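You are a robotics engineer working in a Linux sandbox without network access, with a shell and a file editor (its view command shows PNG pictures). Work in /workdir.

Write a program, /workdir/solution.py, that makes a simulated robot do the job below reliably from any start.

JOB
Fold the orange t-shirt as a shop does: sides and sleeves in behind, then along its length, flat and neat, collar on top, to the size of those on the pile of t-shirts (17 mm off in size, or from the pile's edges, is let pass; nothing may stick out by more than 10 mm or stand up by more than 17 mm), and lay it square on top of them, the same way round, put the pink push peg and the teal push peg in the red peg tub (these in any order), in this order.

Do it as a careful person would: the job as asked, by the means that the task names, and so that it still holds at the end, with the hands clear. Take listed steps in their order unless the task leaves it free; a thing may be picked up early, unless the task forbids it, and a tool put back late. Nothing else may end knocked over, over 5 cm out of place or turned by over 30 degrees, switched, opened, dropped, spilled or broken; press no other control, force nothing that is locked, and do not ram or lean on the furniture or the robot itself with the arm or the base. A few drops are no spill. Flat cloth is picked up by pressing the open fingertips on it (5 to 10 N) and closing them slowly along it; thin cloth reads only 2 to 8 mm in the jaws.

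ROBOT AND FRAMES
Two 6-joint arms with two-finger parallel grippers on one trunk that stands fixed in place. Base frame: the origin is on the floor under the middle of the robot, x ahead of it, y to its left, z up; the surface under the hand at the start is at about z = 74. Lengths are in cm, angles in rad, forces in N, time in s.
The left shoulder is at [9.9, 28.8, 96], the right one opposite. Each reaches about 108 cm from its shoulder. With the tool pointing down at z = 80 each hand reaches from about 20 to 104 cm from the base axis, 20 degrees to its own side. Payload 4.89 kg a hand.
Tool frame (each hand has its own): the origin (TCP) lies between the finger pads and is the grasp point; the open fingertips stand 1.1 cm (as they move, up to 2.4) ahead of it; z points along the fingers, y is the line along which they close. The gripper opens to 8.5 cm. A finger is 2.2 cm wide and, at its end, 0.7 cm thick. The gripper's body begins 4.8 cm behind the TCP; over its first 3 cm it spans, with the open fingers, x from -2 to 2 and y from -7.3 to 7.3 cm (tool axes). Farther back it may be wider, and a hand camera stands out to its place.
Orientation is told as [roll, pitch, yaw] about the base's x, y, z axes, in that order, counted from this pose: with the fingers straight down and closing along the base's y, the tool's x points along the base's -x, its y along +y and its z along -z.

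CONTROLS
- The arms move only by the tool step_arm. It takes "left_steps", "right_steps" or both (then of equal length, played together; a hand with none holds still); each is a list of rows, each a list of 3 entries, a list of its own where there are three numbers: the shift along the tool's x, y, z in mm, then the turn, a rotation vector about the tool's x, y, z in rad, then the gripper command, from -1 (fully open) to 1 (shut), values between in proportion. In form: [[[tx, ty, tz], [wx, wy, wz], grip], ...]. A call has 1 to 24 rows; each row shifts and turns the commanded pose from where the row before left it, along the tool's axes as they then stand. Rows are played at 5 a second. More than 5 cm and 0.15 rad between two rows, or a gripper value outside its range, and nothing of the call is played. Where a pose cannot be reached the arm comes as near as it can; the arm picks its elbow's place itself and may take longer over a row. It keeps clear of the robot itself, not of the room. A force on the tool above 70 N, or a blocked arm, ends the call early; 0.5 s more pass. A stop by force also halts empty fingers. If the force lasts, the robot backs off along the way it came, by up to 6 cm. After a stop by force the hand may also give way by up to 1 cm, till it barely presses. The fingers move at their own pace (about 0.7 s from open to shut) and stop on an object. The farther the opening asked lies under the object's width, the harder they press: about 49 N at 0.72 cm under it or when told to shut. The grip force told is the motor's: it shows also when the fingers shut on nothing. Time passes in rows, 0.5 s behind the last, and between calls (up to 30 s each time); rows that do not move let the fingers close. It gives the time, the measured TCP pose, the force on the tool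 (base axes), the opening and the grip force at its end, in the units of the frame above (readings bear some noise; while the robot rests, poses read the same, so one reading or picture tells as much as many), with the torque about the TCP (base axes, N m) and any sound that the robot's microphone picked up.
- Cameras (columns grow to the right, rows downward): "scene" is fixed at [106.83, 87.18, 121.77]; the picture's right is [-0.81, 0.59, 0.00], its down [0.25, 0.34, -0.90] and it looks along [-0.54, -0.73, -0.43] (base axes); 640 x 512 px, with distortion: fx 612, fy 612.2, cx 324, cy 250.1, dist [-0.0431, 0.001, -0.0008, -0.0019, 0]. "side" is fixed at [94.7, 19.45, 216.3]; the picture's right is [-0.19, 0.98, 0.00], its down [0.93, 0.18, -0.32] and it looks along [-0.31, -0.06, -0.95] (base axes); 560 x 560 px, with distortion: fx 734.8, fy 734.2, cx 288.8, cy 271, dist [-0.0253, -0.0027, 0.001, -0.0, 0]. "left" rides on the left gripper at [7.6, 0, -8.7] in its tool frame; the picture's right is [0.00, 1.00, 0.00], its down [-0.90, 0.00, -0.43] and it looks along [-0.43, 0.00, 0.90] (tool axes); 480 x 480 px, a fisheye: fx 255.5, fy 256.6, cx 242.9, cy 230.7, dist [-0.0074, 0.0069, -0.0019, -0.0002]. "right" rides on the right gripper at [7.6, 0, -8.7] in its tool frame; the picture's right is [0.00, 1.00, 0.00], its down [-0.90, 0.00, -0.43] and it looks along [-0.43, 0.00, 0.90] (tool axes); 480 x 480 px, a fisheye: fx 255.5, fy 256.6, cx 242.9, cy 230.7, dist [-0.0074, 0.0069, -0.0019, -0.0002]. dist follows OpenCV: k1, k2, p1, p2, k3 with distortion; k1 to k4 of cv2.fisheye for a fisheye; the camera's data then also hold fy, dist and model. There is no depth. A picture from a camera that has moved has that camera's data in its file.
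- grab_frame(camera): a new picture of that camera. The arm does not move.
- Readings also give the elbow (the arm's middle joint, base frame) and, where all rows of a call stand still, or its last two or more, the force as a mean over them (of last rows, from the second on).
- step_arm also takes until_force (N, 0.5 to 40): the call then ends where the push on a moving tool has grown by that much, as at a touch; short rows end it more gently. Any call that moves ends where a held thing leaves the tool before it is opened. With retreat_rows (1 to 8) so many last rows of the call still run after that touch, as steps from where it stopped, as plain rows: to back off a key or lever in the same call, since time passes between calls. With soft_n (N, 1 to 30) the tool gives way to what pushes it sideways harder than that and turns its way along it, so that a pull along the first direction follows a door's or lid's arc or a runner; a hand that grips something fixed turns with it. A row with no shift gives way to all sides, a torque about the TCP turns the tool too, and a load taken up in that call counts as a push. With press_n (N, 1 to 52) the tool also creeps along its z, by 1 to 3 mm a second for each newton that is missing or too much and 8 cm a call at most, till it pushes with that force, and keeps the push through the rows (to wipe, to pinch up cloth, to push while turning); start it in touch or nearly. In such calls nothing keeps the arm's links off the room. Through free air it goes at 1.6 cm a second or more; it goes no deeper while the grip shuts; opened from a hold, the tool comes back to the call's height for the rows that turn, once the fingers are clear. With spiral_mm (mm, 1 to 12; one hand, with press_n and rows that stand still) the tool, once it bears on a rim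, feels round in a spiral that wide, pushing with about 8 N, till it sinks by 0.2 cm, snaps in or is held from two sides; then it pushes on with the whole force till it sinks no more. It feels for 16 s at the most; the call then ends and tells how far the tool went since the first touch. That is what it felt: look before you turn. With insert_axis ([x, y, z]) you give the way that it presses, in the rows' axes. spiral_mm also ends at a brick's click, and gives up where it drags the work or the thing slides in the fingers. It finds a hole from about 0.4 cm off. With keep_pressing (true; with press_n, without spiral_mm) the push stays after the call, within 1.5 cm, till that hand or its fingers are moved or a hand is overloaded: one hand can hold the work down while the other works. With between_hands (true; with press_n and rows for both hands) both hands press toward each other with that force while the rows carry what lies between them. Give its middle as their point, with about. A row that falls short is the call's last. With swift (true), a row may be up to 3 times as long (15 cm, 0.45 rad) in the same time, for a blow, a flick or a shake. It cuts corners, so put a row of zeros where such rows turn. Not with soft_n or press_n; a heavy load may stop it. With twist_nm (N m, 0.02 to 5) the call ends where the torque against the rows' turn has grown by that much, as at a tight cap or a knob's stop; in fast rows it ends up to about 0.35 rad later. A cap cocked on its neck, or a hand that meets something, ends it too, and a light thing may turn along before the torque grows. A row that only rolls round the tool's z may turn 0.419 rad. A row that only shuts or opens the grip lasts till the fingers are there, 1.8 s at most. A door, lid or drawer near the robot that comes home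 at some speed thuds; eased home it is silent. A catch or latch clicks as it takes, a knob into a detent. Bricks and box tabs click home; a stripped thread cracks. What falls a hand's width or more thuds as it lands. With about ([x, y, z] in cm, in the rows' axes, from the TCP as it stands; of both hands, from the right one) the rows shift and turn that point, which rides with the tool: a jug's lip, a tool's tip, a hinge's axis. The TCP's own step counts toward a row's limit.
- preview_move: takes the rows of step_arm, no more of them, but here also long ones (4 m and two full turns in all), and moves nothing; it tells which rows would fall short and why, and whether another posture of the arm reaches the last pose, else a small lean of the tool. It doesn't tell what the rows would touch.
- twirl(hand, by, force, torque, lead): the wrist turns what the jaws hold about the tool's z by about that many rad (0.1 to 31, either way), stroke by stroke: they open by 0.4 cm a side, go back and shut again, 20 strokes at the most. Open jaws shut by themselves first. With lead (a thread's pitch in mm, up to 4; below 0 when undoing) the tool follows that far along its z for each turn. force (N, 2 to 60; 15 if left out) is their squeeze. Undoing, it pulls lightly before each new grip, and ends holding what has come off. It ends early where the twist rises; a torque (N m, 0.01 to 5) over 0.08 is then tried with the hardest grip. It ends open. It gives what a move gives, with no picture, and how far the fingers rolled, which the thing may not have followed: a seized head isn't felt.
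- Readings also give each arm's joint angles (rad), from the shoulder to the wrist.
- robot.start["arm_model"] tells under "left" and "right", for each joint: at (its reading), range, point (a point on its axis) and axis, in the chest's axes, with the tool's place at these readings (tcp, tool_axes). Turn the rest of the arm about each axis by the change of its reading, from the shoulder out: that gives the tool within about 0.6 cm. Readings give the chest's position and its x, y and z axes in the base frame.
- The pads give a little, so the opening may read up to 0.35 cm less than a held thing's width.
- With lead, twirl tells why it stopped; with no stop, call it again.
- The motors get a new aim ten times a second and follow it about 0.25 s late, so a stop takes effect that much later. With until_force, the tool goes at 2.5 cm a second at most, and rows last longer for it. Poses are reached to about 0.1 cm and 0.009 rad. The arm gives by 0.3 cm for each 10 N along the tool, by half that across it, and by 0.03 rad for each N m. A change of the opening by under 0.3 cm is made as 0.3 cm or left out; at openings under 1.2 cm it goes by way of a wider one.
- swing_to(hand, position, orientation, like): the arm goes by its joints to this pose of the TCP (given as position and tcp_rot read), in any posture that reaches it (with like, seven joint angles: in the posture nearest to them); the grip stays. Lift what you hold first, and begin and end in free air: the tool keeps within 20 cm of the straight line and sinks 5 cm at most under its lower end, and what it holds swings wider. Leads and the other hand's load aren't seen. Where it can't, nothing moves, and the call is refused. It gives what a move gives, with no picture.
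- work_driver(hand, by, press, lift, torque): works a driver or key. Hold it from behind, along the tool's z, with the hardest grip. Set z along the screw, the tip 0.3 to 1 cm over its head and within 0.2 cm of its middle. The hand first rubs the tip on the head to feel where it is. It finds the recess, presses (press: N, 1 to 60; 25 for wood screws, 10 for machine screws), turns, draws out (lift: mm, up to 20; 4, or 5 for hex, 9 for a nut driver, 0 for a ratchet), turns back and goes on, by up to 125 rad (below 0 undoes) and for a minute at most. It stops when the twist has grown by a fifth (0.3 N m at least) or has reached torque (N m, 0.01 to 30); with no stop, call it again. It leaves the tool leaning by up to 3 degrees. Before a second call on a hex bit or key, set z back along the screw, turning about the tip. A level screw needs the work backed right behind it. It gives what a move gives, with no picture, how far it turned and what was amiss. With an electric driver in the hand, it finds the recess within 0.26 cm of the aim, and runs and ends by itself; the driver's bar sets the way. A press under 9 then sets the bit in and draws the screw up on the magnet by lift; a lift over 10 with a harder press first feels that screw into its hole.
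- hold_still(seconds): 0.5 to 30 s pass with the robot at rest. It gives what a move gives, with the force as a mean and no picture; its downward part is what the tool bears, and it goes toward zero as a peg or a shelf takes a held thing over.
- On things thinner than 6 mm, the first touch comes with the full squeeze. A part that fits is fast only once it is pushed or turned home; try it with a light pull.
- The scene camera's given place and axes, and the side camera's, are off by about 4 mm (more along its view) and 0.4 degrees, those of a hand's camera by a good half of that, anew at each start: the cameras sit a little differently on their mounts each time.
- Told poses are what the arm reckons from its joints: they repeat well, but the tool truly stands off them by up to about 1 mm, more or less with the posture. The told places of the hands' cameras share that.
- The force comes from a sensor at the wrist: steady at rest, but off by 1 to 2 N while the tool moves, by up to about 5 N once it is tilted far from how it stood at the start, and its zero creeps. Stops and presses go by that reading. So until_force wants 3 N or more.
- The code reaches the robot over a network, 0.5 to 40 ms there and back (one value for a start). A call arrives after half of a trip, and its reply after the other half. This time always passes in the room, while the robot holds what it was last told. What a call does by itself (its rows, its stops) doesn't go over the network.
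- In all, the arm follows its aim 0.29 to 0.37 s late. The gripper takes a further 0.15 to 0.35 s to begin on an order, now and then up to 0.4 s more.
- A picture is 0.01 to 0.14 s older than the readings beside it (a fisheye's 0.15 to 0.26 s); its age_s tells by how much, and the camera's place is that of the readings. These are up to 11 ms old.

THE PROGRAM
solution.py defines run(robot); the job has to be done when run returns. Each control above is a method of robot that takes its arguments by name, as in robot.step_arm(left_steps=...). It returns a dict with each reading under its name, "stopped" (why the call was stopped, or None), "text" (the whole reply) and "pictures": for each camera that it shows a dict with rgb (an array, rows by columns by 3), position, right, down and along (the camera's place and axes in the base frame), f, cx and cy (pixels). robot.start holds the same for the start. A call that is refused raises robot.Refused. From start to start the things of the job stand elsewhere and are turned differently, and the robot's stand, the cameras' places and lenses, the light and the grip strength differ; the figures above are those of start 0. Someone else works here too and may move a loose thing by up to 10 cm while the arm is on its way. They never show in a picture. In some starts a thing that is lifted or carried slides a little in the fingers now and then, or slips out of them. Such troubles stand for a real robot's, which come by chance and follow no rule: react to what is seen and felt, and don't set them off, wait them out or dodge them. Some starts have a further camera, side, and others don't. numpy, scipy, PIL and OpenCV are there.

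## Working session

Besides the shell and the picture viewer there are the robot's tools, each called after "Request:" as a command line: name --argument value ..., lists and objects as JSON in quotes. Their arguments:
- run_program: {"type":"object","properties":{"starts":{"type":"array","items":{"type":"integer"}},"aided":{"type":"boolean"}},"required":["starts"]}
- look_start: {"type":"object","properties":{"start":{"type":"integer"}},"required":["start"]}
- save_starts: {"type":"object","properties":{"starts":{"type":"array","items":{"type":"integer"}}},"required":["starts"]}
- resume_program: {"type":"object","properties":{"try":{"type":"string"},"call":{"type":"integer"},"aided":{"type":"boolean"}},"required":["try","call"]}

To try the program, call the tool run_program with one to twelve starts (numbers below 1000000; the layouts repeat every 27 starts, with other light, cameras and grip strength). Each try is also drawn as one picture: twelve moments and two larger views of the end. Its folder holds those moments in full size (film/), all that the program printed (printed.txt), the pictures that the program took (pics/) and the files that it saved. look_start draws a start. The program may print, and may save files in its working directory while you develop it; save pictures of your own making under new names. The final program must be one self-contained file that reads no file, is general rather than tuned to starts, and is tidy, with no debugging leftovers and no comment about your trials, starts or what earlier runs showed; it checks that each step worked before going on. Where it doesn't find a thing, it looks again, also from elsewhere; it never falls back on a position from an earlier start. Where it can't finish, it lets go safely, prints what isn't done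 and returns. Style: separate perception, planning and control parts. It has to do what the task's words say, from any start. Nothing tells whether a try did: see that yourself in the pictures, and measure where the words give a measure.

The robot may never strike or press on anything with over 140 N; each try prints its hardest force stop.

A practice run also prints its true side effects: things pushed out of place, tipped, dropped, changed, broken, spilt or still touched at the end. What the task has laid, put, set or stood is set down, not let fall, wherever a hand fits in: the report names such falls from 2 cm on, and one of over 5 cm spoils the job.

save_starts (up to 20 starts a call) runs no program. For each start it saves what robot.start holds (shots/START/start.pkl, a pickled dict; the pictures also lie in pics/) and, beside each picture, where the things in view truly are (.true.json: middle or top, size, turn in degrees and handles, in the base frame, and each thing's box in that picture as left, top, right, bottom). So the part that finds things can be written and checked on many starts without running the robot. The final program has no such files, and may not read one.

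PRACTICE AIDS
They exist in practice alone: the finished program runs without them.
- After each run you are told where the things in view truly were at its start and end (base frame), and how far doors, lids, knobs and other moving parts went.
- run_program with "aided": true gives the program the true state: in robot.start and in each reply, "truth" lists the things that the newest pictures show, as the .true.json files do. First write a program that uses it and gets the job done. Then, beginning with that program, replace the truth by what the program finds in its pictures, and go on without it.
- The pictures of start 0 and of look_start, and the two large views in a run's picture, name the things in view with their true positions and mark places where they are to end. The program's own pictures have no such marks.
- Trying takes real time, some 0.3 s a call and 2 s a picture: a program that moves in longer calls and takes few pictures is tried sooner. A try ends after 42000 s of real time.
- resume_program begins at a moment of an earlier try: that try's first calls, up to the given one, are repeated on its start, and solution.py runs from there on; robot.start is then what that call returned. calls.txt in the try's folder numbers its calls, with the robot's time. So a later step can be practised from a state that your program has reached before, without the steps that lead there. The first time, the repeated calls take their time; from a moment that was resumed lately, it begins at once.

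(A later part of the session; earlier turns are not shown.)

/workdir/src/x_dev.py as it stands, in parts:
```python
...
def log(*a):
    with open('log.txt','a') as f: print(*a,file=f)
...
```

```bash
cd /workdir && cat > dev/stat.py <<'E'
import sys,glob,re,ast,numpy as np
def st(L,tag,which=-1):
    l=[x for x in L if x.startswith('# '+tag+' ')]
    if not l: return None
    l=l[which]; g=lambda a,b:ast.literal_eval(l.split(a+' ')[1].split(' '+b)[0])
    return dict(own=np.array(g('own','cor')),cor=np.array(g('cor','neck')),neck=np.array(g('neck','mid')),mid=np.array(g('mid','top')),top=float(l.split('top ')[1].split()[0]))
def ms(L,tag):
    l=[x for x in L if x.startswith('measured '+tag+' ')]
    return l and [float(x) for x in re.findall(r'-?\d+\.?\d*',l[-1].split(tag,1)[1].replace('float64',''))]
for run in sys.argv[1:]:
  for d in sorted(glob.glob(f'/workdir/runs/{run}_*'),key=lambda d:int(d.split('start')[1])):
    L=open(d+'/log.txt').read().splitlines(); p=[l for l in L if l.startswith('plan')][-1]
    n=[float(x) for x in re.findall(r'-?\d+\.?\d*',p)]; on=n[1]-n[4]
    c=st(L,'C4',0); tag=[t for t in ('N1','N2','N3') if st(L,t)][-1]; e=st(L,tag); m=ms(L,tag); n1=st(L,'N1'); fold=m[0]-max(m[3:5])/2
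    print(run,d.split('start')[1].ljust(3),'on %.1f side %2d'%(on,n[0]),'hem',np.round(c['own'][:2,0]-on,1),'neck hang %.1f'%np.hypot(c['neck'][0]-on,c['neck'][2]),'crease %.1f'%(on-ms(L,'C4')[0]),'T1',ms(L,'T1')[1:],'| top %.1f %.1f'%(n1['top'],e['top']),'len',m[3:5],'neck %.1f'%(e['neck'][0]-fold),'hem %.1f'%(e['own'][:2,0].mean()-fold),'w',m[5:8:2],'at %.1f %.1f %.0f'%tuple(m[:3]))
E
mv dev/stat.py dev/stt.py; python3 dev/stt.py 021 023
```

```text
021 31  on 37.2 side  1 hem [0.  0.2] neck hang 5.1 crease 18.0 T1 [0.82, 0.61] | top 2.7 2.7 len [22.29, 22.27] neck 20.4 hem 17.2 w [20.15, 18.46] at -0.1 0.1 -3
021 35  on 37.2 side  1 hem [0.6 0.1] neck hang 4.8 crease 18.4 T1 [0.75, 0.75] | top 3.6 3.6 len [22.97, 21.83] neck 21.7 hem 17.8 w [18.46, 17.12] at 1.3 0.1 -0
021 37  on 37.2 side  1 hem [1.4 0.2] neck hang 5.2 crease 17.2 T1 [0.67, 0.77] | top 3.4 3.4 len [23.09, 21.75] neck 22.4 hem 18.8 w [17.96, 17.21] at -0.4 0.1 0
021 41  on 37.2 side  1 hem [1.4 0.8] neck hang 5.1 crease 17.5 T1 [0.43, 0.74] | top 3.5 3.5 len [22.52, 22.14] neck 22.2 hem 18.7 w [18.67, 18.09] at -0.8 -0.7 1
021 42  on 37.2 side -1 hem [1.1 1.3] neck hang 5.2 crease 17.3 T1 [0.79, 0.76] | top 3.9 3.9 len [22.25, 21.99] neck 21.1 hem 18.3 w [18.64, 17.04] at 0.5 -0.3 -2
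021 43  on 37.2 side  1 hem [2.1 2.3] neck hang 4.5 crease 17.1 T1 [0.76, 0.48] | top 2.8 2.8 len [22.8, 21.31] neck 20.7 hem 18.7 w [18.98, 18.27] at 0.1 0.2 -6
021 45  on 37.5 side  1 hem [1.  0.7] neck hang 4.5 crease 18.3 T1 [0.76, 0.48] | top 2.7 2.7 len [22.41, 22.11] neck 21.8 hem 18.8 w [19.0, 18.55] at 0.1 0.2 -5
021 46  on 37.5 side  1 hem [ 0.1 -0.4] neck hang 5.0 crease 17.9 T1 [0.84, 0.36] | top 6.0 5.4 len [17.81, 17.91] neck 12.3 hem 16.7 w [20.19, 17.11] at -2.8 0.8 -5
021 50  on 37.5 side  1 hem [1.6 1.5] neck hang 5.2 crease 16.8 T1 [0.71, 0.57] | top 4.3 4.3 len [22.36, 23.54] neck 22.1 hem 12.0 w [15.88, 18.58] at 0.5 0.7 -1
021 52  on 37.5 side  1 hem [ 0.8 -0.1] neck hang 5.1 crease 17.9 T1 [0.72, 0.76] | top 2.8 2.8 len [22.64, 22.27] neck 21.6 hem 17.7 w [17.87, 17.81] at 0.6 1.1 -2
021 53  on 37.5 side -1 hem [0.2 0.6] neck hang 4.9 crease 18.2 T1 [0.76, 0.81] | top 2.8 2.8 len [22.63, 21.81] neck 22.2 hem 18.5 w [17.9, 18.51] at 0.8 0.1 2
021 63  on 37.5 side  1 hem [0.9 0.8] neck hang 4.8 crease 18.0 T1 [0.72, 0.65] | top 2.9 2.9 len [22.09, 22.18] neck 21.4 hem 18.5 w [19.23, 17.94] at -0.3 0.2 0
023 40  on 37.8 side  1 hem [1.  0.9] neck hang 4.8 crease 17.9 T1 [0.78, 0.81] | top 3.1 3.1 len [22.19, 20.72] neck 20.9 hem 18.0 w [19.01, 19.51] at 1.0 -0.1 2
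023 47  on 37.8 side  1 hem [1.4 1.8] neck hang 3.9 crease 17.7 T1 [0.87, 0.68] | top 3.2 3.2 len [22.2, 21.62] neck 21.0 hem 18.9 w [18.72, 18.59] at -0.0 0.6 -2
023 51  on 37.8 side  1 hem [ 0.7 -0.4] neck hang 4.8 crease 17.9 T1 [0.71, 0.76] | top 3.0 3.0 len [22.4, 22.37] neck 21.6 hem 17.8 w [18.89, 17.32] at -0.2 0.2 -0
023 56  on 37.8 side  1 hem [0.6 1.1] neck hang 3.9 crease 18.6 T1 [0.81, 0.81] | top 2.6 2.6 len [22.04, 21.7] neck 21.2 hem 18.5 w [18.61, 18.56] at 0.9 0.1 2
023 60  on 37.8 side  1 hem [1.2 1.6] neck hang 4.1 crease 17.8 T1 [0.83, 0.76] | top 2.8 2.8 len [22.15, 22.64] neck 21.2 hem 18.8 w [18.97, 17.78] at 0.7 1.0 1
023 61  on 37.8 side  1 hem [1.  0.8] neck hang 5.0 crease 17.4 T1 [0.75, 0.92] | top 4.7 3.2 len [22.05, 20.84] neck 21.7 hem 18.0 w [18.35, 17.26] at 1.2 -0.6 0
023 62  on 37.8 side  1 hem [1.8 1.8] neck hang 4.4 crease 17.3 T1 [0.71, 0.76] | top 3.0 2.9 len [21.83, 20.96] neck 21.1 hem 18.7 w [19.06, 17.41] at -0.9 0.6 -2
023 68  on 37.8 side  1 hem [1.8 1.3] neck hang 4.5 crease 17.7 T1 [0.84, 0.79] | top 3.9 2.9 len [22.35, 21.05] neck 21.0 hem 18.9 w [18.93, 17.89] at 0.8 -0.1 1
023 69  on 37.8 side -1 hem [0.6 1.7] neck hang 4.4 crease 17.7 T1 [0.88, 0.65] | top 3.8 3.2 len [20.96, 21.68] neck 20.9 hem 17.7 w [18.01, 18.22] at 0.5 0.9 -11
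023 73  on 37.8 side  1 hem [1.1 1.4] neck hang 3.8 crease 18.3 T1 [0.75, 0.75] | top 2.7 2.7 len [22.2, 21.87] neck 21.2 hem 19.1 w [18.57, 18.8] at 0.1 0.3 -1
023 77  on 37.8 side  1 hem [0.7 0.5] neck hang 3.7 crease 18.3 T1 [0.8, 0.72] | top 3.2 4.7 len [20.86, 20.2] neck 20.6 hem 16.3 w [18.81, 18.34] at 1.7 0.2 -4
023 113 on 37.8 side -1 hem [0.6 0.9] neck hang 3.9 crease 18.4 T1 [0.84, 0.77] | top 2.9 2.9 len [21.76, 21.74] neck 21.5 hem 19.0 w [18.35, 18.55] at 0.7 -0.1 -1
```

```bash
cd /workdir && cat dev/sc.py && python3 dev/sc.py 023 N3 40 47 51 56 60 61 62 68 69 73 113 77
```

```text
import sys,glob; sys.path.insert(0,'/workdir/dev'); from geo import *; import numpy as np,cv2,json
ims=[]
for s in sys.argv[3:]:
  for tag in sys.argv[2].split(','):
    try: c=load(f'/workdir/runs/{sys.argv[1]}_start{s}/x_{tag}_scene.png')
    except Exception: ims.append(np.zeros((260,390,3),'u1')); continue
    x,y,z,yaw=c['frame']; P=np.array([x,y,z])-c['position']; d=P@c['along']; px=c['cx']+c['f']*(P@c['right'])/d; py=c['cy']+c['f']*(P@c['down'])/d; k=390/(34*c['f']/d)
    M=np.array([[k,0,195-k*px],[0,k,130-k*py]]); im=cv2.warpAffine(np.ascontiguousarray(c['rgb']),M,(390,260),flags=cv2.INTER_CUBIC); cv2.putText(im,s+' '+tag,(3,14),0,.5,(0,0,255),1); ims.append(im)
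while len(ims)%4: ims.append(ims[0]*0)
cv2.imwrite('/workdir/view/a.jpg',np.vstack([np.hstack(ims[i:i+4]) for i in range(0,len(ims),4)])[...,::-1],[1,90])
```

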